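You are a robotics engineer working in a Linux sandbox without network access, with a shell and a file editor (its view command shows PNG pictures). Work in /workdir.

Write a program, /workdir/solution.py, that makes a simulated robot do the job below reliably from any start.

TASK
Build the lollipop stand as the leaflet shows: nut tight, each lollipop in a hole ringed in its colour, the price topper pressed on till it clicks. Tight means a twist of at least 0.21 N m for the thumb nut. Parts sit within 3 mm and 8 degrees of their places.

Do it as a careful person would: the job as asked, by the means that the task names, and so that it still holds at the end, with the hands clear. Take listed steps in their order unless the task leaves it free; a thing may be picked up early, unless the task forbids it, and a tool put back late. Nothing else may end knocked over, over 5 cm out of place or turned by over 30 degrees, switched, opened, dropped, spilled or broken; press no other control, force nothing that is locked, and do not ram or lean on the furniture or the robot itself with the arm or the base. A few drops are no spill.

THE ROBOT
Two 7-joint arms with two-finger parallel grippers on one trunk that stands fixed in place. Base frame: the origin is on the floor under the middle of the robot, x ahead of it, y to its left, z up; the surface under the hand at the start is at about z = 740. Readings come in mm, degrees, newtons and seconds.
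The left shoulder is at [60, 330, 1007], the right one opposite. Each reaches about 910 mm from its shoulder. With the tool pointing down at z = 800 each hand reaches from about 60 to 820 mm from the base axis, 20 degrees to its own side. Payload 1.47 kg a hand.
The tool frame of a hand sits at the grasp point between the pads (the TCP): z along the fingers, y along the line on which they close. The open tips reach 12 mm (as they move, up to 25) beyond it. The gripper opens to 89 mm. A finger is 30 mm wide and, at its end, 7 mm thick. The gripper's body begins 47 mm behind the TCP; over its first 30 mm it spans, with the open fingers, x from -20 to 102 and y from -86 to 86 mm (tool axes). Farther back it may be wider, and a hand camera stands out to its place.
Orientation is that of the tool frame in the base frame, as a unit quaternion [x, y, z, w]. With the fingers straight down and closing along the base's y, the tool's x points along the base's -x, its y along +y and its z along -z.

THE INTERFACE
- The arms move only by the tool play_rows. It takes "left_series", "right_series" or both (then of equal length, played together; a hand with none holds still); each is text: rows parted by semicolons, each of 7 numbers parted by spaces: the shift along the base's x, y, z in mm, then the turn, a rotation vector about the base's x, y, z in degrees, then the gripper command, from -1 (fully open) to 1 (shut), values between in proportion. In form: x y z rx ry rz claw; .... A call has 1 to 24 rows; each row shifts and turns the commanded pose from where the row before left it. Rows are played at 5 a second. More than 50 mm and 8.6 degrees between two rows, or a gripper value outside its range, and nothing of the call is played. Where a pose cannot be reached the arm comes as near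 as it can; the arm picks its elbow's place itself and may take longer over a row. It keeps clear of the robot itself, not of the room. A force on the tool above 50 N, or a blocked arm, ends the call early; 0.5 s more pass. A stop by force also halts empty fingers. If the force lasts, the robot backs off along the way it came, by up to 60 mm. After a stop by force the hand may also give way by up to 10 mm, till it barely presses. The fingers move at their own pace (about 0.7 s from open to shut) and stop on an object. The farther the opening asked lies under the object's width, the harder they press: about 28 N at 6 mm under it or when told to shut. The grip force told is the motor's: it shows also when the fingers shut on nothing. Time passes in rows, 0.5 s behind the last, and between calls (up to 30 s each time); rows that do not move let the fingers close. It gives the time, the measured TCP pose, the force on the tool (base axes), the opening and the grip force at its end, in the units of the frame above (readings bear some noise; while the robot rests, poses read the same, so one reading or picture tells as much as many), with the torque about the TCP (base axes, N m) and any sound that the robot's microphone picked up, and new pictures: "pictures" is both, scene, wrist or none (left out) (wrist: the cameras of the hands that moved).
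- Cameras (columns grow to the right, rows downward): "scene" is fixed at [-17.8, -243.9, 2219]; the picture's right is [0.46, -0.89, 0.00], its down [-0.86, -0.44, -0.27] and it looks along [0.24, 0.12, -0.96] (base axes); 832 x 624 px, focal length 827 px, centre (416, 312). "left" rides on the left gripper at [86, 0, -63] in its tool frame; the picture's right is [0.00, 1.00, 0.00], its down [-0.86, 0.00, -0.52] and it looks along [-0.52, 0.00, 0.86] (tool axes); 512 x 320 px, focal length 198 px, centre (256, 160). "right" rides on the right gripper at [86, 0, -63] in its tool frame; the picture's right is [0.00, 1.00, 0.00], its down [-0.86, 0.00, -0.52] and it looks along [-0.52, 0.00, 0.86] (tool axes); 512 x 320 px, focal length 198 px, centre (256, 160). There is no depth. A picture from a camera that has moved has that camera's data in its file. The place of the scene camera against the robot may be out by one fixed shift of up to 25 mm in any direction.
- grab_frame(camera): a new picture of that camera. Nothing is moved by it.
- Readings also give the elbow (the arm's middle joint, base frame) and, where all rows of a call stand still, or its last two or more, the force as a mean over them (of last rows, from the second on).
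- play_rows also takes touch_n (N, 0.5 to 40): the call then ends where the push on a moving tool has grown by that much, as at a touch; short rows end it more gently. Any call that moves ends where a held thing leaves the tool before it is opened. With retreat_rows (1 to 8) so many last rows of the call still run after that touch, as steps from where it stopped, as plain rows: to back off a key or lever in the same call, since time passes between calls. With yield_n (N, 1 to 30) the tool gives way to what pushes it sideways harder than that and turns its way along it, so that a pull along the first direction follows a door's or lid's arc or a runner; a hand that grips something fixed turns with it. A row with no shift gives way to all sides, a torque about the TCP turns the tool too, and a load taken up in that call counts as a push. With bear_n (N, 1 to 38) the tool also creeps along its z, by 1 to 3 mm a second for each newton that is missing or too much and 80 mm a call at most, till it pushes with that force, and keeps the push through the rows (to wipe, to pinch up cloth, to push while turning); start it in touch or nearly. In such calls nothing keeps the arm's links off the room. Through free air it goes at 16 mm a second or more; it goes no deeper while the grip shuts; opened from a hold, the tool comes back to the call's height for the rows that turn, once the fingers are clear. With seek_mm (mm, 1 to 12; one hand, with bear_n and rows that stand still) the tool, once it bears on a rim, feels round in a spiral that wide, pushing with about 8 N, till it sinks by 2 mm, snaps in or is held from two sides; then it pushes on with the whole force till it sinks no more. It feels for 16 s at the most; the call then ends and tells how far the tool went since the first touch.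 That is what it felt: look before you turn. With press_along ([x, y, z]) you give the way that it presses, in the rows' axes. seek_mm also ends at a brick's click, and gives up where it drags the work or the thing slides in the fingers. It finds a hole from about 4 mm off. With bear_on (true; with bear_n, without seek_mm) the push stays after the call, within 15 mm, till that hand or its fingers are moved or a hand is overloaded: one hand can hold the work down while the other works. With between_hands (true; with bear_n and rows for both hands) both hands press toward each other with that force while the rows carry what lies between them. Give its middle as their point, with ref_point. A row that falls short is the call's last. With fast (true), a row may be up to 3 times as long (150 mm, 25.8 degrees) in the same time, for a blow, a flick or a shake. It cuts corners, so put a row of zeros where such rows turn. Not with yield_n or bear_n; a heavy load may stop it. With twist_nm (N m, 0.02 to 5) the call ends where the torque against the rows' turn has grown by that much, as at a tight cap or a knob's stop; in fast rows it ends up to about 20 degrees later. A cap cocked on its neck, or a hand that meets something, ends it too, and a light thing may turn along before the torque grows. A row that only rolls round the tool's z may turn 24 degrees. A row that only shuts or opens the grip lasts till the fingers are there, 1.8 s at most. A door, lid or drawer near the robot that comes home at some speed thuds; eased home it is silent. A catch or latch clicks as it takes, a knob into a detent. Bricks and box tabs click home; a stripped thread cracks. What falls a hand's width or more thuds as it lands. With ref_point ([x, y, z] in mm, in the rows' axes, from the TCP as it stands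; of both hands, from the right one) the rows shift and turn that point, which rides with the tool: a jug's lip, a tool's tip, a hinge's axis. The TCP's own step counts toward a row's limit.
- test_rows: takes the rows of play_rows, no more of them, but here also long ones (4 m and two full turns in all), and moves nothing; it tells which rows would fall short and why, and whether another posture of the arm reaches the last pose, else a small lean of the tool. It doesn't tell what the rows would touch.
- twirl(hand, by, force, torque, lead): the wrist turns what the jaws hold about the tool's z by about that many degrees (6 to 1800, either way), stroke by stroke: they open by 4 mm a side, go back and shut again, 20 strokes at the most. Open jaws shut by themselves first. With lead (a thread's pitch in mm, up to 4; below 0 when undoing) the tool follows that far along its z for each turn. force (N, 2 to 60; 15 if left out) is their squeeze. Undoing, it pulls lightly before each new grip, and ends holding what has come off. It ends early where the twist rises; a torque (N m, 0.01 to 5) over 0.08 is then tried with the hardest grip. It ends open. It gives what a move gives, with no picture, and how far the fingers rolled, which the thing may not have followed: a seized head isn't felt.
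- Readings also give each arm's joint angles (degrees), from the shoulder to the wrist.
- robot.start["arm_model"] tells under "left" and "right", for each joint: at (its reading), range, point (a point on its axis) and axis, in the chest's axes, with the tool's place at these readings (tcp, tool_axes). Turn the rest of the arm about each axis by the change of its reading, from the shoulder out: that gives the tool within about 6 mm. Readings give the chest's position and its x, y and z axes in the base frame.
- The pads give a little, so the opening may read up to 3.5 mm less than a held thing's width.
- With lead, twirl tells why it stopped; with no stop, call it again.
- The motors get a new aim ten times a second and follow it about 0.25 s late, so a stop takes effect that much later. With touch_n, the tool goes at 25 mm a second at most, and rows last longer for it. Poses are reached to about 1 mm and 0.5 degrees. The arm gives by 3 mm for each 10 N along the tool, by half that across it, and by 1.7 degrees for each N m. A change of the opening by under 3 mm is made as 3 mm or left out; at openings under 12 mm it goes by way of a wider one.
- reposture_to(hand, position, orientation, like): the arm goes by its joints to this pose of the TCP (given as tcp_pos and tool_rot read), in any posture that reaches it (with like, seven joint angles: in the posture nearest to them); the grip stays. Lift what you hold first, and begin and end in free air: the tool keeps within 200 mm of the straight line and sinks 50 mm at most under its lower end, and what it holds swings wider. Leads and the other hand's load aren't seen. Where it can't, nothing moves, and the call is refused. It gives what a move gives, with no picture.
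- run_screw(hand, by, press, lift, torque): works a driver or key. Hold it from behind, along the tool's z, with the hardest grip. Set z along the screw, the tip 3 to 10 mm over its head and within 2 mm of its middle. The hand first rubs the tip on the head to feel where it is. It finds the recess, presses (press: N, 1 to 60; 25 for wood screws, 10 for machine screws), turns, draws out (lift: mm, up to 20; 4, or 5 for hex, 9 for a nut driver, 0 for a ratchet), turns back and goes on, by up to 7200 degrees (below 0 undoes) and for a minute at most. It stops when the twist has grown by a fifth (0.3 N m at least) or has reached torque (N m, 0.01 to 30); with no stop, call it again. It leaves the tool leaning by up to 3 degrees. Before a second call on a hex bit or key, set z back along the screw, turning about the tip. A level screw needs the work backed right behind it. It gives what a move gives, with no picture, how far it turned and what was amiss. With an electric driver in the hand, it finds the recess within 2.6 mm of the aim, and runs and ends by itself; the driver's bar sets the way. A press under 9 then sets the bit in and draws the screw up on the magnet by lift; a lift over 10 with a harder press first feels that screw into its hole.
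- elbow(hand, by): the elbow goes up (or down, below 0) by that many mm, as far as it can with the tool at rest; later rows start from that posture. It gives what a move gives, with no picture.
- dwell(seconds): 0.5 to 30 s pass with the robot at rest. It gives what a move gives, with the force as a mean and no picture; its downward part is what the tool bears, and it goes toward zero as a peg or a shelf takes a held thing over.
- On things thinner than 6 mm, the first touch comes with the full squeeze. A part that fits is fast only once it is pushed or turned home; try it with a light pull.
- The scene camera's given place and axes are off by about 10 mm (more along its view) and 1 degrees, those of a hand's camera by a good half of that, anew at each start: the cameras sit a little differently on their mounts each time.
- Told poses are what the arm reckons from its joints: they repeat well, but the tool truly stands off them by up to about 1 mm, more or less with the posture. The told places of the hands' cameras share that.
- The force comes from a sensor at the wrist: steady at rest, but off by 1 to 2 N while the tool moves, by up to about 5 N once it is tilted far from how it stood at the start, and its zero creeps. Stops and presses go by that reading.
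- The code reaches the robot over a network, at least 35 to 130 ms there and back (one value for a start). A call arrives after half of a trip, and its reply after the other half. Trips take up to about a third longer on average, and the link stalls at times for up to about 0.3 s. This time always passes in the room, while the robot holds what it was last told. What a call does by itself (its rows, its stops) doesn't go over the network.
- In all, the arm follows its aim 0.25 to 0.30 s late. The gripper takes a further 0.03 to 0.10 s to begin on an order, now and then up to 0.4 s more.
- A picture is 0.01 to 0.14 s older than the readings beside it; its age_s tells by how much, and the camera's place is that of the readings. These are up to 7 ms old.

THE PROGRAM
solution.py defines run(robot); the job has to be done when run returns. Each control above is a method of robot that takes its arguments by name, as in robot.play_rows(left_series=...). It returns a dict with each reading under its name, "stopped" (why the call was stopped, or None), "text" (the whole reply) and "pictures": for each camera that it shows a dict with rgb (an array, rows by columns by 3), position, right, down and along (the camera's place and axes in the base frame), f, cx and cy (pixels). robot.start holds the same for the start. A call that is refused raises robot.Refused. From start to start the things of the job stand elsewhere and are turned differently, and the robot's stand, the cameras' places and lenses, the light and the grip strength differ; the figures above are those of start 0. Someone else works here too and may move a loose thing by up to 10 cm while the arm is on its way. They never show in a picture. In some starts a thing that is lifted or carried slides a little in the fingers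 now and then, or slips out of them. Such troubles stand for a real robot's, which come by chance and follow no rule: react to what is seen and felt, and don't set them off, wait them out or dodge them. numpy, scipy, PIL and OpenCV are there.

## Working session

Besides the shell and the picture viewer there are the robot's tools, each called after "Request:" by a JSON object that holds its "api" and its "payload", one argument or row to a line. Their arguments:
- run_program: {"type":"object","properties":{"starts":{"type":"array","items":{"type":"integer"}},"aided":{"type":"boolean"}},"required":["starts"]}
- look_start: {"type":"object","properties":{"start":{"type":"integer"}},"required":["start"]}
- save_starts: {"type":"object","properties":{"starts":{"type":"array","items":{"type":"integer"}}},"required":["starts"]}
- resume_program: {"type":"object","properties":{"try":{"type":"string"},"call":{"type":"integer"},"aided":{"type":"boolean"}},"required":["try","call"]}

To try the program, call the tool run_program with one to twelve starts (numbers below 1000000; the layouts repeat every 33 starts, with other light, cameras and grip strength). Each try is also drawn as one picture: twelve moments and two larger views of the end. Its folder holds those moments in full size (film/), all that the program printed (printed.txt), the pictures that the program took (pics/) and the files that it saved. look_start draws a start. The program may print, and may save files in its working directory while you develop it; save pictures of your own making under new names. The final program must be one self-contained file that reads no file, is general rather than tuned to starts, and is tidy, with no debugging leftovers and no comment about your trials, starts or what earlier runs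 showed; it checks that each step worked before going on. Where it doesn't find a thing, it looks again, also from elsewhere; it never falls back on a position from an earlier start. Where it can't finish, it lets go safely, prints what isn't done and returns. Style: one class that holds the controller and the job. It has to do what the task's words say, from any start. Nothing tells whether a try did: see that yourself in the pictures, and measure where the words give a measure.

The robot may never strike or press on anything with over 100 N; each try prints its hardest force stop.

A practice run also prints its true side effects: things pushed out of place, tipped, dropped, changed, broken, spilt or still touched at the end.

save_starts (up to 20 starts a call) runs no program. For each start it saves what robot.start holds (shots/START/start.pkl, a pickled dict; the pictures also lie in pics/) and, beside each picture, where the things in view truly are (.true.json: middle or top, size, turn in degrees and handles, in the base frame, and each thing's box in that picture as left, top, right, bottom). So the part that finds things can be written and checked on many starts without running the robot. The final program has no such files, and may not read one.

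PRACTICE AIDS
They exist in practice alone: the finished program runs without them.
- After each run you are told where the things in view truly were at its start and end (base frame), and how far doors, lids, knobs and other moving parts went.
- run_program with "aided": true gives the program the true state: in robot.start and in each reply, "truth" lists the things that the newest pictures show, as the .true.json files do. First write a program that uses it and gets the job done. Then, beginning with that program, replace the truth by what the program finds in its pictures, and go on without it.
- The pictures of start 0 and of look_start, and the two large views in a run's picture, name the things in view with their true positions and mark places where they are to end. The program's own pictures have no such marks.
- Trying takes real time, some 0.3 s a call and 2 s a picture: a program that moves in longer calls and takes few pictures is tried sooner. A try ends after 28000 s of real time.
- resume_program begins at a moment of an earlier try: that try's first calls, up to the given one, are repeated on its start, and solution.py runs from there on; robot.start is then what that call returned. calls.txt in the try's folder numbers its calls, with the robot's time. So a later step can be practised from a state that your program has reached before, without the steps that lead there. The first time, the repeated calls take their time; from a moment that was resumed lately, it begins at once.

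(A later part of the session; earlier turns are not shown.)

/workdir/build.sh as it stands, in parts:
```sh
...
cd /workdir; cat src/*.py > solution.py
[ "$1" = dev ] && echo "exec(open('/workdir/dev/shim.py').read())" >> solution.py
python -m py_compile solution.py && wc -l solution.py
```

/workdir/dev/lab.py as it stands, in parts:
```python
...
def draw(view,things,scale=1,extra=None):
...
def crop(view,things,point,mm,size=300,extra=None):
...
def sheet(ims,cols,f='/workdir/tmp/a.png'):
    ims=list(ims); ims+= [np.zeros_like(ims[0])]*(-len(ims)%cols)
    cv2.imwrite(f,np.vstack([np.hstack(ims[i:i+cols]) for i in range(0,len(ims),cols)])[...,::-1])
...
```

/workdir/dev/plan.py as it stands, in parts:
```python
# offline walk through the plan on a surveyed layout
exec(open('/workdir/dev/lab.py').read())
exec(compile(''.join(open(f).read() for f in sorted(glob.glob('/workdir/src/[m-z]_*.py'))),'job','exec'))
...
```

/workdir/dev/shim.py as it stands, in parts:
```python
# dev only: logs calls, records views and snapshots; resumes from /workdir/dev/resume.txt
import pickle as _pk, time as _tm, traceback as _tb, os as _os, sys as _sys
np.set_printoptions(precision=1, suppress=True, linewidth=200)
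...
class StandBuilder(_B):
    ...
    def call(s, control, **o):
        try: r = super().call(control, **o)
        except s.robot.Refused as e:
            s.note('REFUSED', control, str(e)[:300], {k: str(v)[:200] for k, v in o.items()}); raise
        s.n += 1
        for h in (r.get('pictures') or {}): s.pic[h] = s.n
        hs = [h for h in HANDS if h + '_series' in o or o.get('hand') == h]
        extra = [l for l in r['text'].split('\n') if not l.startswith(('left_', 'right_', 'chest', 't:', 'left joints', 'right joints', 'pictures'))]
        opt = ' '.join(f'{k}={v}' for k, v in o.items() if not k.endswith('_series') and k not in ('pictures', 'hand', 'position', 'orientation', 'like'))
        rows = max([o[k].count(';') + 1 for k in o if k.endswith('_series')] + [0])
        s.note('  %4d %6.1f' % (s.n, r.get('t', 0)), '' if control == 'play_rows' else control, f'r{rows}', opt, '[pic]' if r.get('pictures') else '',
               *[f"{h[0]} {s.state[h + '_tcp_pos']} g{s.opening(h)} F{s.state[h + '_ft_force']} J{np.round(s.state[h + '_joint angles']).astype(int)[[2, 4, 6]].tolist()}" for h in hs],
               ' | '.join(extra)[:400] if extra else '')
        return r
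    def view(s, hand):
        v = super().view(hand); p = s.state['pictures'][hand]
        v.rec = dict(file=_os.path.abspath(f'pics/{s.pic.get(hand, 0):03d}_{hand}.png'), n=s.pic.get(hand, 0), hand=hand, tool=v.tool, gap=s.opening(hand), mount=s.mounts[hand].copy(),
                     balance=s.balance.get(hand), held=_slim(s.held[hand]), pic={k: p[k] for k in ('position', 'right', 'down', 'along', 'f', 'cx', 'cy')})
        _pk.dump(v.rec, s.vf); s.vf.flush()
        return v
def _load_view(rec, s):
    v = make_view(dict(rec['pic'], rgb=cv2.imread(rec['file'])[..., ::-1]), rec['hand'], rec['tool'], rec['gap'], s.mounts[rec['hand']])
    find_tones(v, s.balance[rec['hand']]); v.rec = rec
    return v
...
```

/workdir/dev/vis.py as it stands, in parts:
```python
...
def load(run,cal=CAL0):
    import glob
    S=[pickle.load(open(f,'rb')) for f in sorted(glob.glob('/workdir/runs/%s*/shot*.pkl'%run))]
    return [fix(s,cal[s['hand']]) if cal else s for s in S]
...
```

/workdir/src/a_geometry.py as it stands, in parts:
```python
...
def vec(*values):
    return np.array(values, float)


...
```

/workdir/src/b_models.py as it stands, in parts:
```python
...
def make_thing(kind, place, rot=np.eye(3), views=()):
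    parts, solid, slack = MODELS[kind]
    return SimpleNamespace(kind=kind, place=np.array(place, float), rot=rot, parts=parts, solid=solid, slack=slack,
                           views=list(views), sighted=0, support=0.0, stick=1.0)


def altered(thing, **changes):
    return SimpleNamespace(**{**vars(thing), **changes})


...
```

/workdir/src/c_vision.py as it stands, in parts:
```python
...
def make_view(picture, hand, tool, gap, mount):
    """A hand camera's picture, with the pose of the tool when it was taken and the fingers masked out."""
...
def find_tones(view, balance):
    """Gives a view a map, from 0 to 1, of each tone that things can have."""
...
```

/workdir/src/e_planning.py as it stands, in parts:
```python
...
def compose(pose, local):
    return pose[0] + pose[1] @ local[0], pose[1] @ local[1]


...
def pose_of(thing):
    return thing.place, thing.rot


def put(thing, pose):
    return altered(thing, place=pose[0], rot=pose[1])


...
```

```bash
cd /workdir && sed -e 's/the force on the tool changed.*/TOUCH/' runs/016_start42/log.txt | cut -c1-200 | sed -n 136,330p
```

```text
## pick small tier[312.7 571.6 740. ] yaw-2.0 s0.90 grasp(left [312.7 571.6 784.3] lean[0. 0. 0.] yaw-80 o50 w32.0 c0.1) @74
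    75  187.8  r11  [pic] l [312.5, 571.7, 859.5] g50.4 F[-0.2, -0.5, 0.0] J[-22, -8, 62] 
    76  188.8  r2  [pic] l [312.5, 571.7, 859.5] g50.4 F[-0.1, -0.5, 0.0] J[-22, -8, 62] 
    77  189.7  r1   l [312.8, 571.7, 816.4] g50.4 F[-0.1, -0.4, 0.3] J[-23, -5, 60] 
    78  191.7  r7 touch_n=5  l [313.3, 570.7, 783.9] g50.4 F[0.0, -0.5, 0.3] J[-23, 0, 57] 
    79  193.1  r2  [pic] l [313.3, 570.6, 784.0] g31.6 F[-0.1, -0.6, 0.4] J[-23, 0, 57] 
    80  194.1  r2   l [313.8, 571.0, 795.5] g31.6 F[0.1, -0.4, -1.1] J[-23, -2, 58] 
    81  195.4  r3   l [313.0, 570.5, 858.7] g31.6 F[-0.1, -0.3, -1.1] J[-22, -8, 62] 
   => pick ['small tier[ 0.3  0.  44. ] yaw102.3 s0.66'] cpu0.1
    82  199.3  r15  [pic] l [539.9, 201.3, 975.5] g31.6 F[0.1, -0.1, -1.0] J[13, -1, 95] 
    83  200.3  r2  [pic] l [539.8, 201.1, 974.8] g31.6 F[-0.2, -0.4, -1.1] J[13, -1, 95] 
## check_stand left @83
   => check_stand large tier[540.7 202.5 778. ] yaw-22.6 s0.78 cpu0.0
## lower left 102 336.2 @83
    84  201.5  r3   l [540.7, 202.3, 962.8] g31.6 F[-0.2, -0.5, -1.1] J[13, -2, 95] 
    85  202.6  r2   l [539.2, 201.8, 962.7] g31.6 F[-0.2, -0.3, -1.3] J[13, -1, 95] 
    86  203.6  r2   l [540.8, 202.4, 963.1] g31.6 F[0.0, -0.2, -1.2] J[13, -2, 95] 
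    87  204.6  r2   l [540.7, 202.4, 962.6] g31.6 F[0.0, -0.2, -1.2] J[13, -2, 95] 
    88  206.4  r6 touch_n=4  l [540.3, 202.7, 951.7] g31.6 F[-0.1, -0.8, -1.1] J[13, -2, 95] 
    89  208.4  r7 touch_n=4  l [540.0, 202.1, 921.0] g31.6 F[-0.1, -0.1, -1.2] J[13, -2, 95] 
    90  210.5  r7 touch_n=4  l [540.3, 202.5, 901.1] g31.6 F[0.1, -0.7, -1.3] J[13, -3, 96] 
    91  211.5  r2 touch_n=4  l [540.5, 202.3, 891.8] g31.6 F[0.4, -0.8, -1.2] J[13, -3, 96] 
    92  213.2  r6 touch_n=4  l [540.7, 202.6, 886.3] g31.6 F[0.0, -0.2, 0.1] J[13, -3, 96] stopped in row 6 (left hand): TOUCH
   => lower ['small tier[ 0.3  0.  44. ] yaw102.3 s0.66'] cpu0.0
    93  214.4  r1   l [540.7, 202.6, 886.3] g49.6 F[0.1, -0.3, 0.1] J[13, -3, 96] 
    94  215.8  r4  [pic] l [539.6, 202.2, 961.2] g49.6 F[-0.2, -0.4, 0.1] J[13, -1, 95] 
## check_stand left @94
   => check_stand small tier[540.9 202.5 842. ] yaw-23.6 s0.66 cpu0.0
# thread collar 140 (0,-10,10) @94
## sight_stand left @94
   => sight_stand foot[540.9 202.5 740. ] yaw66.2 s0.98 small tier[540.9 202.5 842. ] yaw-23.6 s0.66 [ 3.8 -0.2 -4.2 -0.   0.1 -0. ] cpu0.0
## pick collar[408.8 294.4 740. ] yaw-0.0 s0.89 grasp(left [408.8 294.4 766.3] lean[0. 0. 0.] yaw-170 o50 w32.0 c0.2) @94
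    95  219.5  r12  [pic] l [408.0, 294.2, 840.9] g49.6 F[0.0, -0.6, 0.2] J[3, 1, 15] 
    96  220.5  r2  [pic] l [408.1, 294.2, 841.2] g49.6 F[0.0, -0.6, 0.2] J[3, 1, 15] 
    97  221.3  r1   l [409.4, 293.9, 798.5] g49.6 F[0.2, -0.3, 0.2] J[3, 1, 15] 
    98  223.3  r7 touch_n=5  l [410.6, 293.4, 766.2] g49.6 F[-0.4, -0.5, 0.3] J[3, 0, 16] 
    99  224.8  r2  [pic] l [410.5, 293.4, 766.2] g31.2 F[-0.4, -0.4, 0.3] J[3, 0, 16] 
   100  225.8  r2   l [410.1, 293.6, 778.0] g31.2 F[-0.3, -0.3, 0.0] J[3, 1, 15] 
   101  227.0  r3   l [409.6, 293.5, 841.5] g31.2 F[-0.2, -0.2, 0.1] J[3, 1, 15] 
   => pick ['collar[ 0.1 -0.  26.2] yaw10.2 s1.00'] cpu0.2
   102  229.6  r9  [pic] l [540.7, 201.8, 956.4] g31.2 F[-0.9, 0.1, 0.0] J[8, 0, 25] 
   103  230.6  r2  [pic] l [540.5, 202.1, 956.8] g31.2 F[-0.3, -0.2, 0.0] J[8, 0, 25] 
## check_stand left @103
   => check_stand small tier[540.8 202.8 842. ] yaw-23.5 s0.66 cpu0.0
## lower left 140 0.0 @103
   104  231.8  r3   l [540.6, 202.3, 944.7] g31.2 F[0.1, -0.1, 0.2] J[8, 0, 25] 
   105  232.8  r2   l [541.5, 203.1, 944.8] g31.2 F[0.1, -0.4, 0.2] J[8, 0, 25] 
   106  233.9  r2   l [540.0, 203.1, 944.5] g31.2 F[0.0, -0.4, -0.2] J[8, 0, 25] 
   107  234.9  r2   l [540.0, 203.0, 944.6] g31.2 F[-0.1, -0.4, -0.2] J[8, 0, 25] 
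   108  236.9  r6 touch_n=4  l [541.8, 202.9, 936.0] g31.2 F[1.0, -1.1, -0.5] J[8, 0, 25] stopped in row 6 (left hand): TOUCH
   109  259.6  r4 bear_n=5 seek_mm=2 press_along=[0, 0, -1]  l [541.9, 202.2, 906.0] g31.2 F[4.4, 3.1, 4.5] J[8, -1, 27] the left tool went since the first touch: [0.2, -0.7, -0.7]
   110  260.7  r3 touch_n=4  l [541.9, 202.2, 906.0] g31.2 F[0.1, -0.1, 0.9] J[8, -1, 26] stopped in row 3 (left hand): TOUCH
   => lower ['collar[ 0.1 -0.  26.2] yaw10.2 s1.00'] cpu0.1
   111  261.7  r1   l [541.8, 202.3, 905.9] g50.4 F[-0.1, -0.2, -0.1] J[8, -1, 26] 
   112  263.1  r4  [pic] l [542.1, 202.4, 960.8] g50.4 F[-0.3, -0.3, -0.1] J[8, -1, 26] 
## check_stand left @112
   => check_stand small tier[540.8 202.5 842. ] yaw-23.7 s0.66 cpu0.0
# thread nut 149 (0) @112
## sight_stand left @112
   => sight_stand foot[540.8 202.5 740. ] yaw66.2 s0.98 small tier[540.8 202.5 842. ] yaw-23.7 s0.66 [ 3.8 -0.2 -4.2 -0.   0.1 -0. ] cpu0.0
## pick nut[410.9 -40.6 740. ] yaw0.0 s0.80 grasp(left [410.9 -40.6 766.3] lean[0. 0. 0.] yaw150 o50 w29.7 c0.0) @112
   113  266.1  r10  [pic] l [410.3, -40.7, 841.2] g50.4 F[0.2, -0.6, -0.2] J[22, -10, 22] 
   114  267.1  r2  [pic] l [410.6, -40.4, 841.5] g50.4 F[0.2, -0.4, 0.1] J[22, -10, 22] 
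   115  268.1  r1   l [408.9, -42.1, 797.9] g50.4 F[0.0, -0.7, -0.2] J[21, -13, 25] 
   116  270.2  r7 touch_n=5  l [410.0, -42.3, 765.5] g50.4 F[-0.1, -0.1, -0.1] J[19, -15, 26] 
   117  271.8  r2  [pic] l [409.7, -42.6, 765.8] g29.2 F[0.0, 0.2, 0.7] J[19, -15, 26] 
   118  272.8  r2   l [409.5, -42.5, 777.9] g29.2 F[0.2, -0.2, -0.1] J[20, -14, 26] 
   119  274.0  r3   l [409.7, -41.7, 840.3] g29.2 F[-0.2, -0.1, -0.4] J[22, -10, 22] 
   => pick ['nut[ 1.9  0.  25.8] yaw-31.1 s0.56'] cpu0.2
   120  276.9  r10  [pic] l [539.1, 204.0, 955.8] g29.2 F[0.1, -0.1, -0.1] J[10, -1, -16] 
   121  278.0  r2  [pic] l [539.1, 203.6, 956.0] g29.2 F[0.0, -0.3, 0.0] J[10, -1, -16] 
## check_stand left @121
   => check_stand small tier[540.8 202.7 842. ] yaw-23.8 s0.66 cpu0.0
## lower left 149 0.1 @121
   122  279.2  r3   l [539.3, 203.7, 944.2] g29.2 F[-0.1, -0.1, -0.2] J[10, -1, -16] 
   123  281.0  r6 touch_n=4  l [539.4, 203.3, 934.6] g29.2 F[2.5, -2.1, 1.3] J[10, -1, -16] 
   124  282.0  r2 touch_n=4  l [539.5, 203.5, 927.9] g29.2 F[2.1, -2.2, 1.0] J[10, -2, -16] 
   125  283.6  r7 touch_n=4  l [540.0, 202.8, 922.3] g29.2 F[2.7, -2.2, 0.3] J[10, -2, -16] stopped in row 5 (left hand): TOUCH
   => lower ['nut[ 1.9  0.  25.8] yaw-31.1 s0.56'] cpu0.0
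## screw left @125
   126  346.5 twirl r0 by=1080 force=20 torque=0.3 lead=1.25  l [540.6, 202.2, 919.4] g43.9 F[0.0, -0.7, 0.1] J[18, -3, -155] fingers rolled: 1040.0 | strokes: 7
   127  407.1 twirl r0 by=1080 force=20 torque=0.3 lead=1.25  l [540.6, 202.2, 915.9] g43.9 F[-0.1, -0.4, -0.2] J[18, -3, -155] fingers rolled: 900.0 | strokes: 6
   128  440.7 twirl r0 by=1080 force=20 torque=0.3 lead=1.25  l [541.1, 202.1, 914.8] g43.9 F[-0.4, -0.6, 0.2] J[6, -1, 22] fingers rolled: 232.0 | strokes: 4 | stopped: the twist at the wrist rose to
   => screw [] cpu0.2
   129  441.9  r3  [pic] l [541.0, 202.3, 961.5] g43.9 F[-0.7, -0.6, -0.1] J[6, -1, 22] 
## check_stand left @129
   => check_stand small tier[540.7 202.5 842. ] yaw-23.8 s0.66 cpu0.0
# plant red @129
## pick red[354.4 184.6 752.5] az-96 el-7 s0.75 grasp(right [349.6 142.3 766.5] lean[0. 0. 0.] yaw-96 o26 w4.0 c0.3) @129
   130  447.3  r8   l [341.1, 459.6, 1029.8] g43.9 F[-0.5, -0.6, 0.2] J[-13, -8, 3] 
   131  448.9  r1   l [340.5, 460.2, 1029.8] g43.9 F[-0.4, -0.7, 0.2] J[-13, -8, 3] 
   132  453.5  r16  [pic] r [347.9, 142.9, 840.5] g25.6 F[0.5, -0.1, -0.3] J[10, -6, -21] 
   133  454.5  r2  [pic] r [347.9, 142.9, 840.4] g25.6 F[0.4, -0.3, -0.1] J[10, -6, -21] 
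   134  456.2  r1   r [347.9, 141.9, 798.6] g25.6 F[0.2, -0.2, -0.1] J[8, -6, -21] 
   135  458.2  r7 touch_n=5  r [349.3, 140.2, 766.3] g25.6 F[0.3, 0.0, -0.2] J[8, -7, -21] 
   136  459.4  r2  [pic] r [349.2, 140.2, 766.2] g4.0 F[0.4, 0.0, -0.2] J[8, -7, -21] 
   137  460.4  r2   r [349.7, 140.2, 778.5] g4.0 F[0.4, -0.2, -0.4] J[8, -6, -21] 
   138  461.7  r3   r [349.2, 140.1, 841.1] g4.0 F[0.2, -0.1, -0.8] J[9, -5, -22] 
   => pick ['red[42.8  0.  13.8] az180 el8 s0.83'] cpu0.2
## hand_over right 0 pose([  0.   0. -15.] lean[0. 0. 0.] yaw-0) @138
   139  463.7  r6   r [458.6, 10.8, 893.0] g4.0 F[-0.4, -0.3, -0.7] J[20, 62, -108] 
   140  464.6  r1   r [458.9, 10.2, 891.9] g4.0 F[0.0, -0.4, -0.5] J[20, 61, -108] 
   141  468.2  r11   l [459.1, 92.3, 954.8] g43.9 F[-0.4, -0.3, -0.1] J[10, 54, 71] 
   142  469.8  r1   l [459.1, 90.6, 953.9] g43.9 F[-0.4, -0.1, 0.0] J[10, 54, 71] 
   143  470.8  r2  [pic] l [459.2, 90.7, 954.0] g43.9 F[-0.3, -0.1, 0.1] J[10, 54, 71] r [458.9, 10.2, 891.9] g4.0 F[-0.3, -0.3, -0.3] J[20, 61, -108] 
   144  471.7  r1   l [458.5, 85.7, 946.7] g43.9 F[-0.2, -0.1, 0.4] J[10, 55, 71] 
   145  473.7  r7 touch_n=4  l [459.5, 62.7, 920.7] g43.9 F[-0.3, -0.1, -0.2] J[12, 59, 69] 
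   146  474.9  r1   l [458.8, 62.6, 920.8] g24.8 F[-1.7, 0.3, 0.2] J[12, 59, 69] 
   147  476.1  r1   r [458.7, 10.3, 891.8] g25.9 F[0.6, -0.2, -0.1] J[20, 62, -108] 
   148  477.6  r4   r [459.1, -29.5, 936.8] g25.9 F[0.3, -0.1, -0.4] J[16, 57, -105] 
   149  481.4  r15   r [338.4, -459.4, 1030.6] g25.9 F[0.4, 0.0, 0.0] J[5, 3, -8] 
   150  482.2  r1   r [338.5, -458.9, 1030.4] g25.9 F[0.4, -0.1, -0.2] J[5, 3, -8] 
   => hand_over ['red[ 0.  0. 15.] az0 el90 s0.83'] cpu0.4
   151  487.2  r21  [pic] l [615.7, 171.3, 912.7] g24.8 F[-0.1, -0.2, -0.2] J[11, -5, -10] 
   152  488.2  r2  [pic] l [615.6, 171.4, 912.7] g24.8 F[-0.1, -0.2, 0.0] J[11, -5, -10] 
## aim_stick left (2,0) () @152
   => aim_stick hole [614.1 171.7 794. ] tip [-2.7 -0.  97.5] head [-0.5  0.1 15. ] cpu0.0
   153  489.5  r3  [pic] l [615.2, 171.5, 898.0] g24.8 F[-0.3, -0.4, -0.3] J[11, -5, -11] 
## aim_stick left (2,0) 1views @153
   => aim_stick hole [614.3 171.8 794. ] tip [-8.2 -0.6 96.7] head [ 0.1  0.2 14.6] cpu0.1
   154  490.5  r2   l [615.0, 173.2, 894.7] g24.8 F[0.2, -0.4, 2.4] J[12, -3, -12] 
   155  491.6  r2   l [613.7, 173.3, 894.3] g24.8 F[0.8, 0.2, 2.7] J[12, -3, -12] 
   156  492.6  r2   l [612.8, 173.0, 894.4] g24.8 F[0.9, 0.5, 2.5] J[12, -3, -12] 
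   157  493.6  r2   l [612.5, 172.8, 894.4] g24.8 F[0.6, 0.8, 3.0] J[12, -3, -12] 
   158  494.7  r8 touch_n=2  l [611.5, 172.0, 894.4] g24.8 F[0.4, -0.6, 0.4] J[12, -3, -12] stopped in row 2 (left hand): TOUCH
   159  495.7  r2  [pic] l [611.6, 171.4, 897.7] g24.8 F[-0.3, -0.3, -0.6] J[12, -3, -12] 
## aim_stick left (2,0) 2views @159
   => aim_stick hole [614.4 171.1 794. ] tip [-8.6 -0.7 96.5] head [ 0.4  0.2 14.5] cpu0.1
   160  496.8  r2  [pic] l [613.5, 172.3, 897.5] g24.8 F[-0.2, -0.5, -0.4] J[12, -2, -13] 
## aim_stick left (2,0) 2views @160
   => aim_stick hole [614.6 171.4 794. ] tip [-1.8 -0.6 97. ] head [ 0.5  0.2 14.5] cpu0.1
   161  497.9  r2   l [615.3, 172.2, 893.3] g24.8 F[-0.4, -0.5, 0.0] J[11, -4, -12] 
   162  498.9  r2   l [614.3, 171.2, 893.2] g24.8 F[-0.3, -0.4, 0.1] J[11, -4, -11] 
   163  499.9  r2   l [614.4, 172.9, 893.1] g24.8 F[-0.4, -0.6, 0.0] J[11, -4, -12] 
   164  501.0  r2   l [613.7, 171.9, 893.2] g24.8 F[-0.1, -0.5, -0.1] J[11, -4, -12] 
   165  503.1  r8 touch_n=2  l [614.3, 171.5, 880.5] g24.8 F[0.4, -1.1, -0.1] J[11, -4, -11] stopped in row 8 (left hand): TOUCH
   166  504.1  r1   l [614.3, 171.5, 880.5] g37.9 F[-0.2, -0.7, -0.2] J[11, -4, -11] 
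   167  505.6  r4  [pic] l [614.3, 171.8, 925.6] g37.9 F[-0.3, -0.5, -0.2] J[12, -4, -12] 
# plant red @167
## pick red[364.  -18.9 752.5] az152 el-7 s0.66 grasp(right [326.4   1.1 766.5] lean[0. 0. 0.] yaw152 o26 w4.0 c0.3) @167
   168  511.2  r11   l [342.2, 460.1, 1029.7] g37.9 F[-0.5, -0.6, 0.2] J[-7, -4, -1] 
   169  512.8  r1   l [340.8, 460.1, 1029.6] g37.9 F[-0.4, -0.7, 0.2] J[-7, -4, -1] 
   170  516.2  r13  [pic] r [325.5, 1.9, 841.9] g25.9 F[0.2, -0.2, -0.3] J[100, 24, 62] 
   171  517.3  r2  [pic] r [325.7, 1.7, 841.9] g25.9 F[0.3, -0.4, -0.4] J[100, 24, 62] 
   172  518.3  r1   r [323.0, 3.2, 799.2] g25.9 F[0.0, -0.1, -0.5] J[114, 33, 56] 
   173  520.3  r7 touch_n=5  r [324.2, 1.8, 766.9] g25.9 F[0.3, 0.0, -0.2] J[122, 40, 50] 
   174  521.7  r2  [pic] r [324.1, 1.8, 766.8] g4.0 F[0.2, 0.1, 0.0] J[122, 40, 50] 
   175  522.7  r2   r [324.0, 2.1, 778.7] g4.0 F[0.1, 0.1, -0.8] J[119, 38, 52] 
   176  523.9  r3   r [323.6, 2.3, 841.8] g4.0 F[0.3, -0.1, -0.6] J[100, 22, 63] 
   => pick ['red[42.7 -0.  14.4] az180 el8 s0.72'] cpu0.2
## hand_over right 0 pose([  0.   0. -15.] lean[0. 0. 0.] yaw-0) @176
   177  528.0  r16   r [458.3, 10.2, 892.3] g4.0 F[0.2, -0.5, -1.0] J[124, 73, -114] 
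   178  528.8  r1   r [458.3, 10.1, 892.7] g4.0 F[0.0, -0.3, -0.3] J[124, 73, -114] 
   179  531.7  r11   l [459.4, 91.0, 955.0] g45.1 F[0.2, -0.5, -0.3] J[17, 54, 72] 
   180  532.5  r1   l [459.5, 91.8, 954.9] g45.1 F[-0.3, -0.4, -0.5] J[17, 54, 72] 
   181  533.5  r2  [pic] l [459.5, 91.8, 954.9] g45.1 F[-0.3, -0.4, -0.4] J[17, 54, 72] r [458.4, 10.1, 892.7] g4.0 F[0.1, -0.5, -0.7] J[124, 73, -114] 
   182  534.3  r1   l [459.5, 85.9, 946.3] g45.1 F[0.0, -0.1, -0.3] J[18, 55, 72] 
   183  536.4  r7 touch_n=4  l [458.1, 62.5, 920.7] g45.1 F[-0.2, 0.0, 0.1] J[20, 58, 70] 
   184  537.4  r1   l [458.2, 63.2, 920.6] g24.8 F[-0.7, -0.4, 0.1] J[20, 58, 70] 
   185  538.4  r1   r [458.7, 10.2, 892.8] g25.9 F[0.1, 0.0, -0.3] J[124, 73, -114] 
   186  539.8  r4   r [458.6, -29.4, 937.7] g25.9 F[-0.2, -0.1, -0.3] J[118, 55, -104] 
   187  543.5  r15   r [338.1, -458.9, 1029.5] g25.9 F[0.3, 0.4, -0.4] J[141, -27, 24] 
   188  544.3  r1   r [338.4, -458.6, 1029.5] g25.9 F[0.2, -0.1, -0.1] J[141, -27, 24] 
   189  548.0 reposture_to r0   r [340.3, -459.7, 1030.6] g25.9 F[0.1, -0.1, -0.3] J[0, 0, -5] 
   => hand_over ['red[ 0.  0. 15.] az0 el90 s0.72'] cpu0.4
   190  553.7  r24   l [555.3, 244.5, 1044.9] g24.8 F[-0.5, -0.9, -0.6] J[10, 6, -68] 
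   191  555.9  r8  [pic] l [573.2, 278.3, 913.2] g24.8 F[-0.3, -0.8, -0.2] J[10, -2, -97] 
   192  557.0  r2  [pic] l [573.2, 278.2, 913.4] g24.8 F[-0.3, -0.8, -0.2] J[10, -2, -97] 
## aim_stick left (2,2) () @192
   => aim_stick hole [572.7 276.6 794. ] tip [ 0.   0.  97.5] head [ 0.  0. 15.] cpu0.0
   193  558.3  r3  [pic] l [573.6, 277.9, 898.5] g24.8 F[-0.6, -0.6, -0.1] J[9, -3, -97] 
## aim_stick left (2,2) 1views @193
   => aim_stick hole [572.9 276.4 794. ] tip [ 0.   0.  97.5] head [ 0.  0. 15.] cpu0.1
   194  559.3  r2   l [574.3, 277.9, 894.5] g24.8 F[-0.4, -0.8, 2.1] J[9, -3, -97] 
   195  560.4  r2   l [573.2, 276.7, 894.7] g24.8 F[0.1, -0.4, 2.9] J[10, -3, -97] 
   196  561.4  r2   l [573.1, 276.5, 894.7] g24.8 F[0.2, -0.5, 2.7] J[10, -3, -97] 
   197  562.4  r2   l [572.5, 275.8, 894.5] g24.8 F[0.4, -0.3, 2.6] J[10, -3, -97] 
   198  563.5  r8 touch_n=2  l [572.1, 275.7, 894.5] g24.8 F[-0.6, -0.6, 1.0] J[10, -3, -97] stopped in row 2 (left hand): TOUCH
   199  564.5  r2  [pic] l [572.0, 275.9, 898.9] g24.8 F[-0.7, -0.6, -0.6] J[10, -3, -97] 
## aim_stick left (2,2) 2views @199
!! SETBACK the stand is not where it was
# recover @199
   200  566.1  r5   l [571.9, 276.0, 986.1] g24.8 F[-0.5, -0.7, -0.6] J[10, -2, -98] 
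   201  567.2  r1   r [340.3, -459.8, 1030.6] g40.8 F[0.5, 0.0, -0.1] J[0, 0, -5] 
## lay_down left @201
   202  570.8  r11   l [598.4, 492.5, 851.2] g24.8 F[-0.2, -0.4, -0.4] J[11, 40, -129] 
   203  571.6  r1   l [598.4, 492.4, 851.2] g24.8 F[-0.5, -0.4, -0.5] J[11, 40, -129] 
   204  572.8  r3   l [597.7, 492.0, 790.6] g24.8 F[-0.3, 0.0, -0.4] J[12, 38, -130] 
   205  575.0  r7 touch_n=2.5  l [595.8, 490.8, 770.3] g24.8 F[-0.3, 0.0, -0.2] J[22, 28, -128] 
   206  576.1  r1   l [596.0, 490.5, 770.2] g43.2 F[-0.2, -0.1, -0.4] J[22, 28, -128] 
   207  577.5  r3   l [598.0, 492.4, 845.5] g43.2 F[-0.5, 0.3, -0.2] J[34, 20, -123] 
   => lay_down [] cpu0.5
   208  581.8  r18   l [340.4, 460.7, 1029.5] g43.2 F[-0.4, -0.6, 0.0] J[24, 15, -20] 
   209  582.6  r1   l [341.1, 461.3, 1030.6] g43.2 F[-0.5, -0.8, -0.5] J[24, 15, -20] 
## survey @209
```

```bash
cd /workdir && cat >> dev/lab.py <<'E'

def fat(d): return None if d is None else altered(make_thing(d['kind'],d['place'],d['rot']),**{k:v for k,v in d.items() if k!='kind'})
def run_dir(run): return sorted(glob.glob('/workdir/runs/%s*'%run))[-1]
def recs(run):
    f=open(run_dir(run)+'/views.pkl','rb'); R=[]
    while True:
        try: R.append(pickle.load(f))
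        except EOFError: return R
def snap(run,n):
    fs=sorted(glob.glob(run_dir(run)+'/snap*.pkl')); f=[f for f in fs if int(f[-8:-4])<=n][-1]; S=pickle.load(open(f,'rb'))
    return SimpleNamespace(n=S['n'],loose=[fat(t) for t in S['loose']],stack=[fat(t) for t in S['stack']],planted={k:fat(t) for k,t in S['planted'].items()},raw=S,**S['plain'])
def rview(run,n,hand=None,mount=None):
    R=recs(run); r=[r for r in R if r['n']==n and hand in (None,r['hand'])][-1]
    bal=[q['balance'] for q in R if q['hand']==r['hand'] and q['balance'] is not None]
    bal=bal[-1] if bal else snap(run,9999).balance[r['hand']]
    if mount is None: mount=r['mount'] if r['mount'].any() else snap(run,9999).mounts[r['hand']]
    v=make_view(dict(r['pic'],rgb=cv2.imread(r['file'])[...,::-1]),r['hand'],r['tool'],r['gap'],mount); find_tones(v,bal); v.held=fat(r['held']); v.n=n; v.gap=r['gap']
    return v
E
cat > tmp/v1.py <<'E'
exec(open('/workdir/dev/lab.py').read())
ims=[]
for n in (152,153,160,192,193,199):
    v=rview('016_start42',n); S=snap('016_start42',n); c=put(v.held,compose(v.tool,pose_of(v.held)))
    ims.append(draw(v,[S.stack[2],c],1.5,extra=c.place+np.outer([82.5],c.rot[:,2])))
sheet(ims,2)
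E
python tmp/v1.py
```

```text
[ WARN:0@0.996] global loadsave.cpp:275 findDecoder imread_('/workdir/runs/016_start42/pics/152_left.png'): can't open/read file: check file path/integrity
Traceback (most recent call last):
  File "/workdir/tmp/v1.py", line 4, in <module>
    v=rview('016_start42',n); S=snap('016_start42',n); c=put(v.held,compose(v.tool,pose_of(v.held)))
  File "<string>", line 114, in rview
TypeError: 'NoneType' object is not subscriptable
```

View /workdir/tmp/a.png

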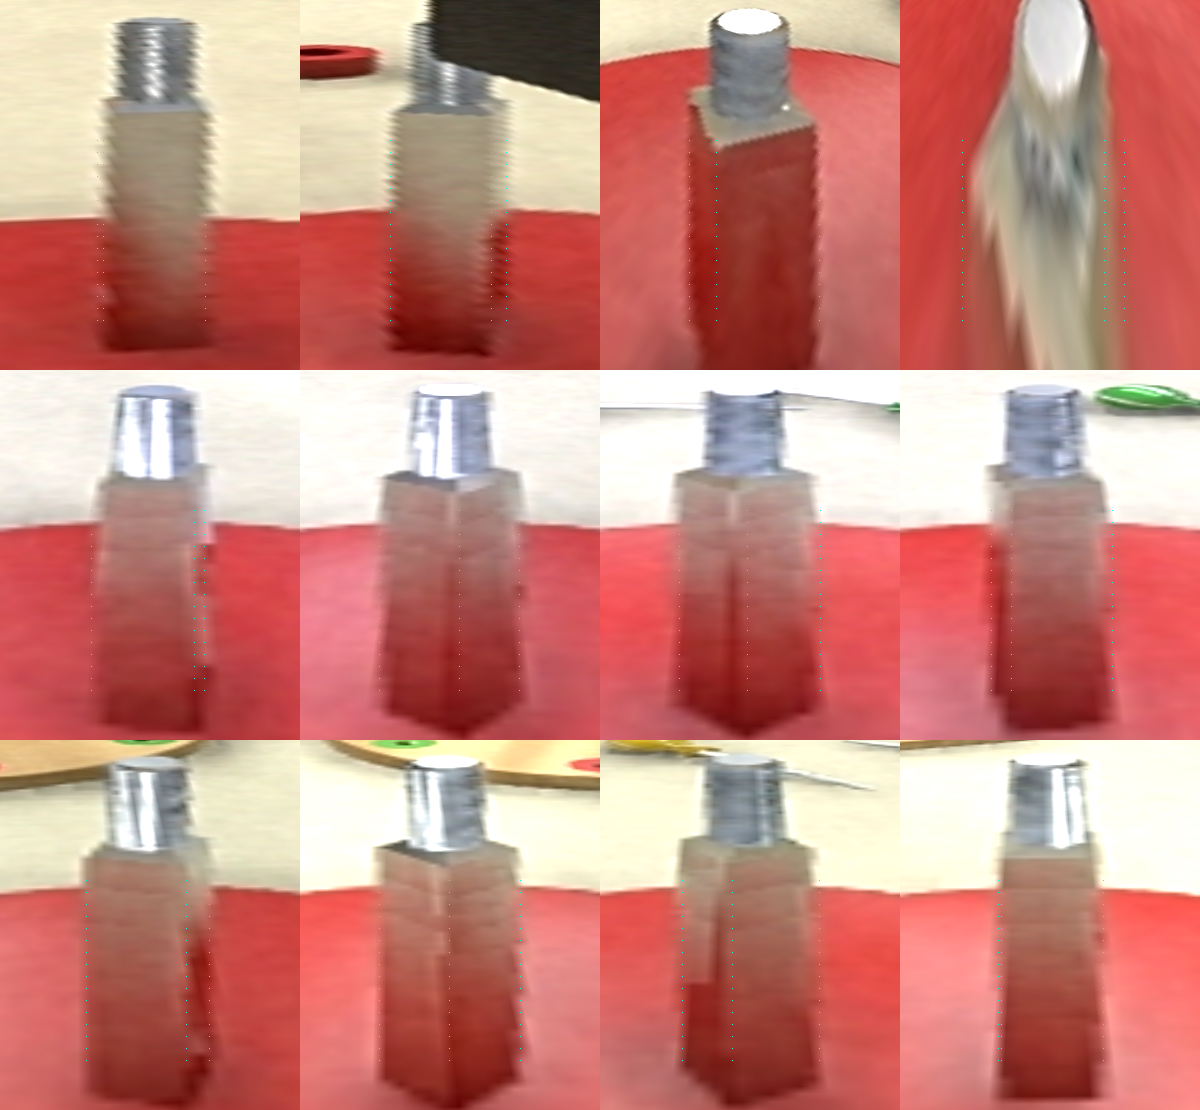

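```bash
cd /workdir && ls runs/016_start42/pics | grep png | tr '\n' ' '; echo; grep -c '\[pic\]' runs/016_start42/log.txt; ls runs/016_start34/pics | grep png | wc -l;  grep -c '\[pic\]' runs/016_start34/log.txt; du -sh runs; df -h /workdir | tail -1
```

```text
000_left.png 000_right.png 000_scene.png 001_left.png 001_right.png 002_left.png 002_right.png 004_left.png 004_right.png 005_left.png 005_right.png 007_left.png 007_right.png 008_left.png 008_right.png 012_left.png 013_left.png 014_left.png 016_left.png 017_left.png 018_left.png 019_left.png 021_left.png 022_left.png 024_left.png 027_left.png 031_left.png 033_left.png 044_left.png 045_left.png 047_left.png 050_left.png 054_left.png 055_left.png 069_left.png 072_left.png 073_left.png 077_left.png 080_left.png 081_left.png 093_left.png 094_left.png 096_left.png 099_left.png 102_left.png 104_left.png 116_left.png 117_left.png 118_left.png 122_left.png 125_left.png 126_left.png 137_left.png 138_left.png 139_left.png 142_left.png 146_left.png 147_left.png 158_left.png 161_right.png 162_right.png 165_right.png 173_left.png 173_right.png 181_left.png 182_left.png 183_left.png 190_left.png 191_left.png 198_left.png 201_right.png 203_right.png 206_right.png 213_left.png 213_right.png 224_left.png 225_left.png 226_left.png 232_left.png 244_left.png 244_right.png 245_left.png 245_right.png 246_left.png 246_right.png 247_left.png 247_right.png 248_left.png 248_right.png 249_left.png 249_right.png 254_right.png 255_right.png 258_right.png 265_left.png 265_right.png 275_left.png 276_left.png 277_left.png 283_left.png 284_left.png 290_left.png 291_left.png 297_left.png 298_left.png 
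87
154
108
425M	runs
/dev/vda        252G  2.0G   80G   3% /
```

```bash
cd /workdir && python - <<'E'
s=open('dev/shim.py').read()
s=s.replace("v.rec = dict(file=_os.path.abspath(f'pics/{s.pic.get(hand, 0):03d}_{hand}.png')","_os.makedirs('v', exist_ok=True); _f = _os.path.abspath(f'v/{s.pic.get(hand, s.n):03d}_{hand}.png')\n        if not _os.path.exists(_f): cv2.imwrite(_f, v.rgb[..., ::-1])\n        v.rec = dict(file=_f")
s=s.replace("n=s.pic.get(hand, 0)","n=s.pic.get(hand, s.n)")
s=s.replace("' | '.join(extra)[:400] if extra else '')","_re.sub('the force on the tool changed[^|]*', 'TOUCH', ' | '.join(extra))[:400] if extra else '')").replace("import pickle as _pk,","import re as _re, pickle as _pk,")
open('dev/shim.py','w').write(s)
import glob,re,os,pickle,shutil
for run in ('runs/016_start42','runs/016_start34'):
    calls=[int(l.split()[0]) for l in open(run+'/log.txt') if '[pic]' in l]
    nums=sorted({int(os.path.basename(f)[:3]) for f in glob.glob(run+'/pics/*.png')})[1:]
    print(len(calls),len(nums)); os.makedirs(run+'/v',exist_ok=True)
    for c,n in zip(calls,nums):
        for h in ('left','right'):
            if os.path.exists(f'{run}/pics/{n:03d}_{h}.png'): shutil.copy(f'{run}/pics/{n:03d}_{h}.png',f'{run}/v/{c:03d}_{h}.png')
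E
sed -i "s#cv2.imread(r\['file'\])#cv2.imread(r['file'].replace('/pics/','/v/'))#" dev/lab.py dev/shim.py; sed -i "s#cv2.imread(rec\['file'\])#cv2.imread(rec['file'].replace('/pics/','/v/'))#" dev/shim.py; python tmp/v1.py
```

```text
87 87
108 108
```

View /workdir/tmp/a.png

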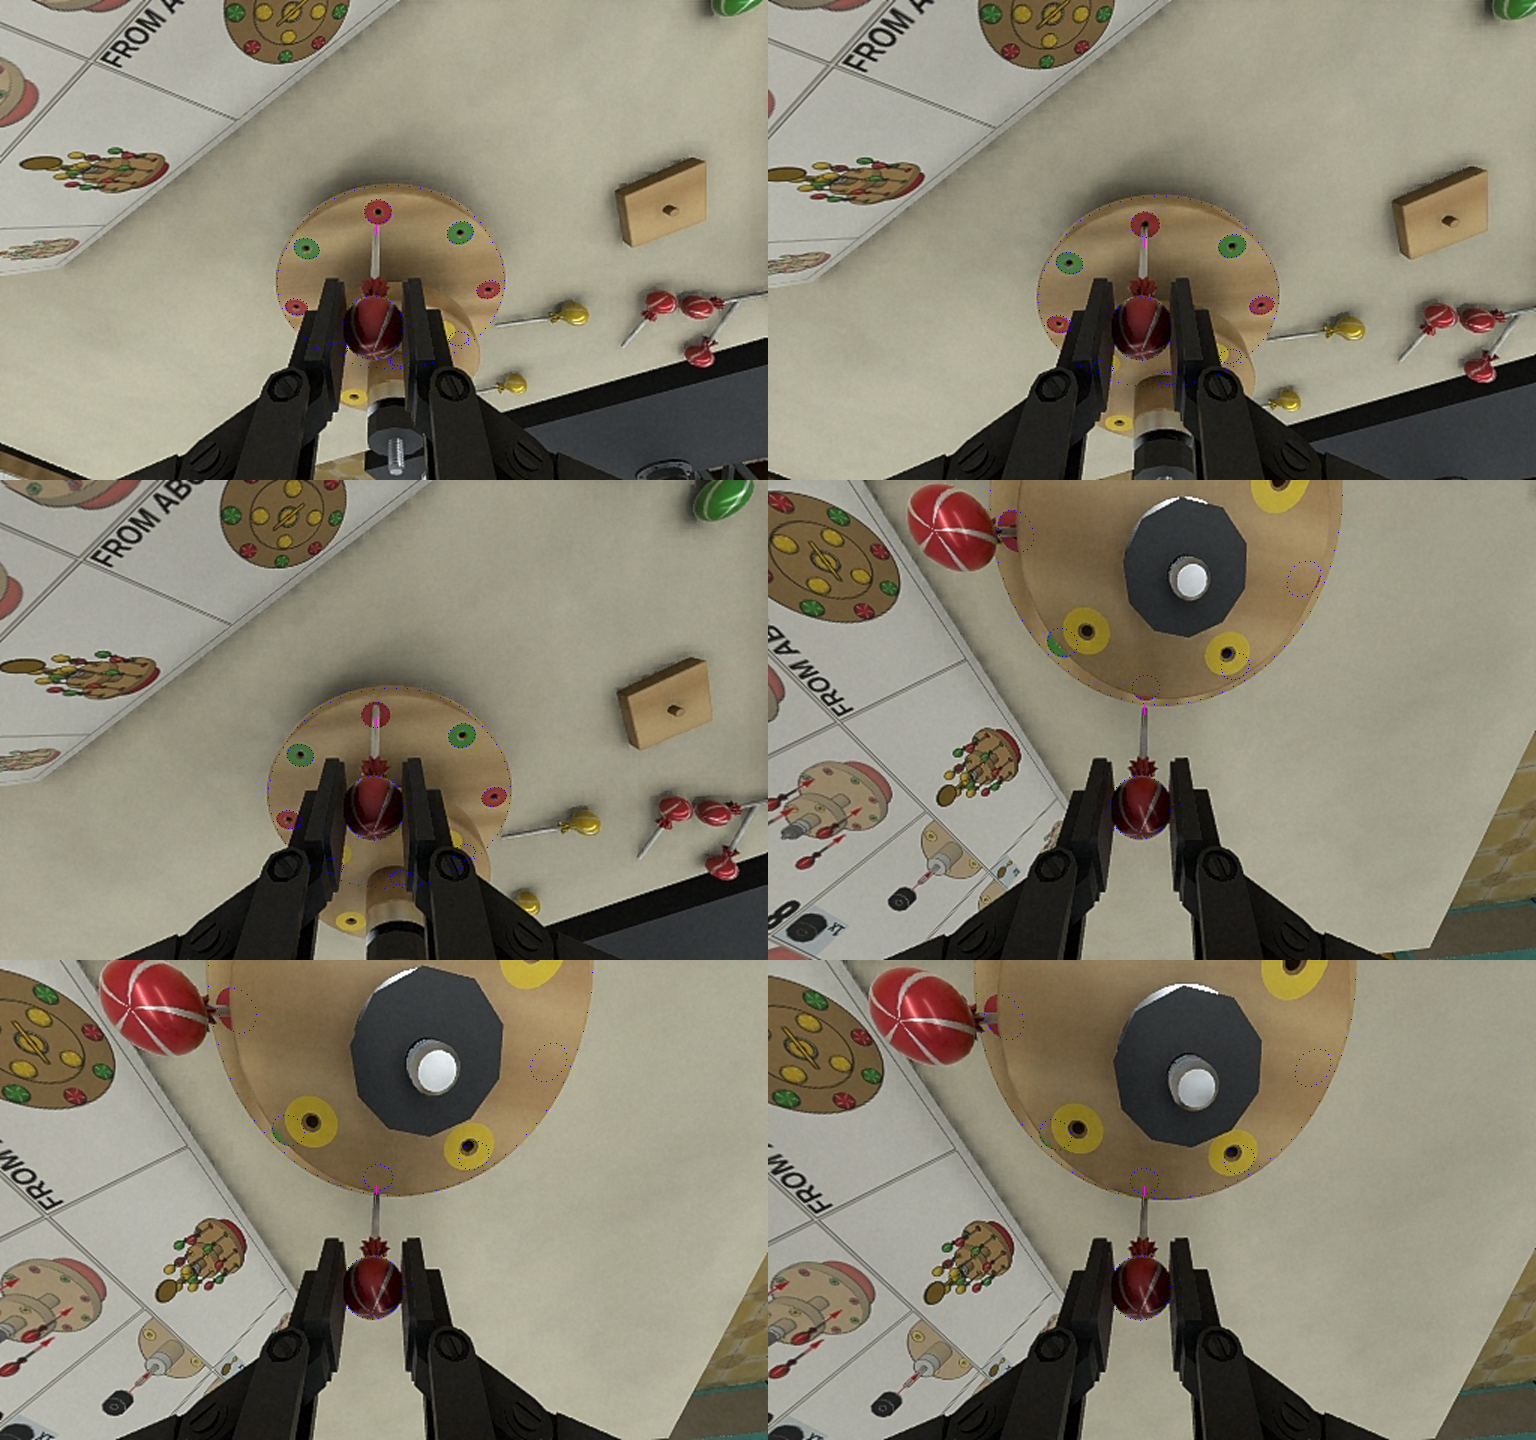

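```bash
cd /workdir && cat > tmp/v2.py <<'E'
exec(open('/workdir/dev/lab.py').read())
A=[];B=[]
for run,n in [('016_start42',k) for k in (152,153,159,160)]+[('016_start42',143)]:
    v=rview(run,n,'left'); S=snap(run,n)
    tip=v.tool[0]+v.tool[1]@vec(0,0,97.5); mm=22
    if n==143: tip=v.tool[0]+v.tool[1]@vec(0,0,100); mm=60
    ex=v.tool[0]+np.array([[x,3.5,98] for x in (-8,-4,0,4)])@v.tool[1].T
    A.append(crop(v,[],tip,mm,extra=ex)); B.append(crop(altered(v,rgb=np.dstack([v.tones['white']]*3)),[],tip,mm,extra=ex))
sheet(A+B,5)
E
python tmp/v2.py; sed -e 's/the force on the tool changed.*/TOUCH/' runs/016_start34/log.txt | cut -c1-190 | grep -n -A32 'lower left 102' | sed -n 1,50p
```

```text
174:## lower left 102 89.5 @102
175-   103  232.4  r3   l [468.9, 50.0, 963.6] g32.0 F[0.1, 0.0, -1.1] J[29, -3, 36] 
176-   104  233.4  r2   l [468.9, 49.9, 963.7] g32.0 F[-0.1, -0.1, -1.1] J[29, -3, 36] 
177-   105  234.4  r2   l [470.0, 49.6, 963.1] g32.0 F[-0.2, 0.0, -1.2] J[29, -3, 36] 
178-   106  236.2  r6 touch_n=4  l [470.2, 49.9, 952.2] g32.0 F[-0.2, 0.2, -1.2] J[29, -4, 37] 
179-   107  238.2  r7 touch_n=4  l [469.7, 49.7, 921.8] g32.0 F[0.1, 0.2, -1.0] J[29, -5, 38] 
180-   108  240.2  r7 touch_n=4  l [469.9, 49.8, 901.4] g32.0 F[-0.5, 0.2, -0.9] J[28, -6, 38] 
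181-   109  241.2  r2 touch_n=4  l [469.6, 49.8, 892.2] g32.0 F[-0.5, -0.2, -1.3] J[28, -7, 39] 
182-   110  242.5  r6 touch_n=4  l [469.5, 49.8, 889.6] g32.0 F[-0.7, 0.0, -0.9] J[28, -7, 39] stopped in row 3 (left hand): TOUCH
183-   111  243.3  r1   l [469.8, 49.9, 921.9] g32.0 F[-0.2, 0.1, -1.4] J[28, -5, 38] 
184-   112  244.3  r2   l [469.0, 50.1, 921.3] g32.0 F[-0.2, 0.0, -1.3] J[28, -5, 42] 
185-   113  245.3  r2   l [469.0, 50.0, 921.2] g32.0 F[-0.1, -0.1, -1.3] J[28, -5, 42] 
186-   114  246.4  r2   l [469.8, 49.7, 921.9] g32.0 F[-0.2, -0.2, -1.3] J[28, -5, 42] 
187-   115  248.2  r7 touch_n=4  l [469.7, 49.8, 907.7] g32.0 F[0.7, -0.2, -3.3] J[28, -6, 42] stopped in row 7 (left hand): TOUCH
188-   116  249.0  r1   l [469.6, 49.2, 922.9] g32.0 F[-0.1, 0.1, -1.3] J[28, -5, 42] 
189-   117  250.1  r2   l [468.7, 50.0, 922.8] g32.0 F[-0.2, 0.1, -1.3] J[28, -5, 34] 
190-   118  251.2  r2   l [469.4, 49.9, 922.7] g32.0 F[-0.1, 0.0, -1.2] J[28, -5, 34] 
191-   119  252.7  r8 touch_n=4  l [469.8, 49.8, 915.6] g32.0 F[-0.1, 0.4, -1.3] J[28, -5, 34] stopped in row 5 (left hand): TOUCH
192-   120  253.5  r1   l [469.9, 49.9, 921.5] g32.0 F[-0.1, 0.1, -1.4] J[28, -5, 34] 
193-   121  254.7  r3   l [468.7, 49.7, 921.8] g32.0 F[0.0, 0.4, -1.4] J[27, -5, 46] 
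194-   122  255.7  r2   l [469.8, 50.1, 922.1] g32.0 F[-0.2, 0.1, -1.2] J[27, -5, 46] 
195-   123  257.0  r7 touch_n=4  l [469.9, 50.0, 915.9] g32.0 F[-0.4, 0.1, 0.1] J[27, -5, 46] stopped in row 4 (left hand): TOUCH
196-   124  257.8  r1   l [469.7, 50.0, 921.6] g32.0 F[-0.2, 0.3, -1.5] J[27, -5, 46] 
197-   125  259.0  r3   l [468.6, 49.9, 921.7] g32.0 F[0.0, 0.2, -1.3] J[28, -5, 30] 
198-   126  260.1  r2   l [469.5, 49.5, 921.3] g32.0 F[0.0, 0.2, -1.1] J[28, -5, 30] 
199-   127  261.1  r2   l [469.5, 49.5, 921.4] g32.0 F[-0.1, 0.2, -1.2] J[28, -5, 30] 
200-   128  262.1  r2   l [470.5, 50.5, 921.5] g32.0 F[-0.4, 0.1, -1.4] J[28, -5, 30] 
201-   129  263.5  r7 touch_n=4  l [470.3, 50.0, 915.5] g32.0 F[-0.2, 0.4, -0.1] J[28, -5, 30] stopped in row 4 (left hand): TOUCH
202-   130  264.4  r1   l [470.2, 50.4, 921.2] g32.0 F[-0.8, 0.3, -1.6] J[28, -5, 30] 
203-   131  265.8  r4   l [469.0, 49.3, 921.2] g32.0 F[-0.1, 0.2, -1.3] J[26, -5, 51] 
204-   132  266.8  r2   l [469.3, 50.5, 921.8] g32.0 F[0.0, 0.0, -1.4] J[26, -5, 51] 
205-   133  267.8  r2   l [470.2, 50.2, 921.2] g32.0 F[-0.1, -0.1, -1.3] J[26, -5, 51] 
206-   134  268.8  r2   l [470.1, 49.0, 921.8] g32.0 F[0.0, 0.1, -1.3] J[26, -5, 51] 
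--
333:## lower left 102 89.5 @227
334-   228  491.4  r3   l [468.4, 49.6, 963.6] g31.3 F[-0.5, 0.4, -0.9] J[97, 27, -41] 
335-   229  492.5  r2   l [469.0, 49.1, 963.4] g31.3 F[-0.5, 0.5, -0.9] J[98, 27, -41] 
336-   230  493.5  r2   l [470.4, 49.2, 964.1] g31.3 F[-0.5, 0.5, -0.9] J[98, 27, -41] 
337-   231  495.3  r6 touch_n=4  l [470.3, 48.6, 951.7] g31.3 F[-0.4, 0.3, -0.7] J[99, 28, -42] 
338-   232  497.4  r7 touch_n=4  l [470.5, 48.7, 921.2] g31.3 F[-0.4, 0.3, -0.8] J[103, 31, -43] 
339-   233  498.7  r7 touch_n=4  l [470.4, 49.1, 916.6] g31.3 F[-0.7, 0.5, -0.7] J[103, 31, -44] stopped in row 4 (left hand): TOUCH
340-   234  499.6  r1   l [470.3, 49.1, 921.7] g31.3 F[-0.5, 0.4, -1.0] J[102, 30, -43] 
341-   235  500.7  r2   l [468.5, 49.3, 922.4] g31.3 F[2.5, 0.2, -0.4] J[101, 31, -40] 
342-   236  501.7  r2   l [468.6, 49.4, 922.0] g31.3 F[0.5, 0.7, -0.6] J[101, 31, -40] 
343-   237  502.7  r2   l [470.3, 49.0, 921.8] g31.3 F[-0.4, 0.4, -0.9] J[102, 31, -40] 
344-   238  504.1  r7 touch_n=4  l [470.1, 49.6, 915.8] g31.3 F[-0.3, 0.8, -0.9] J[102, 32, -40] stopped in row 4 (left hand): TOUCH
345-   239  504.9  r1   l [470.0, 49.8, 921.4] g31.3 F[-0.5, 0.4, -1.0] J[102, 31, -40] 
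346-   240  506.0  r2   l [468.5, 49.0, 922.4] g31.3 F[2.1, 0.6, -0.5] J[102, 29, -46] 
347-   241  507.0  r2   l [468.7, 48.9, 921.9] g31.3 F[0.5, 0.7, -0.8] J[102, 30, -46] 
348-   242  508.0  r2   l [469.6, 49.6, 921.5] g31.3 F[-0.6, 0.4, -0.7] J[103, 30, -46] 
```

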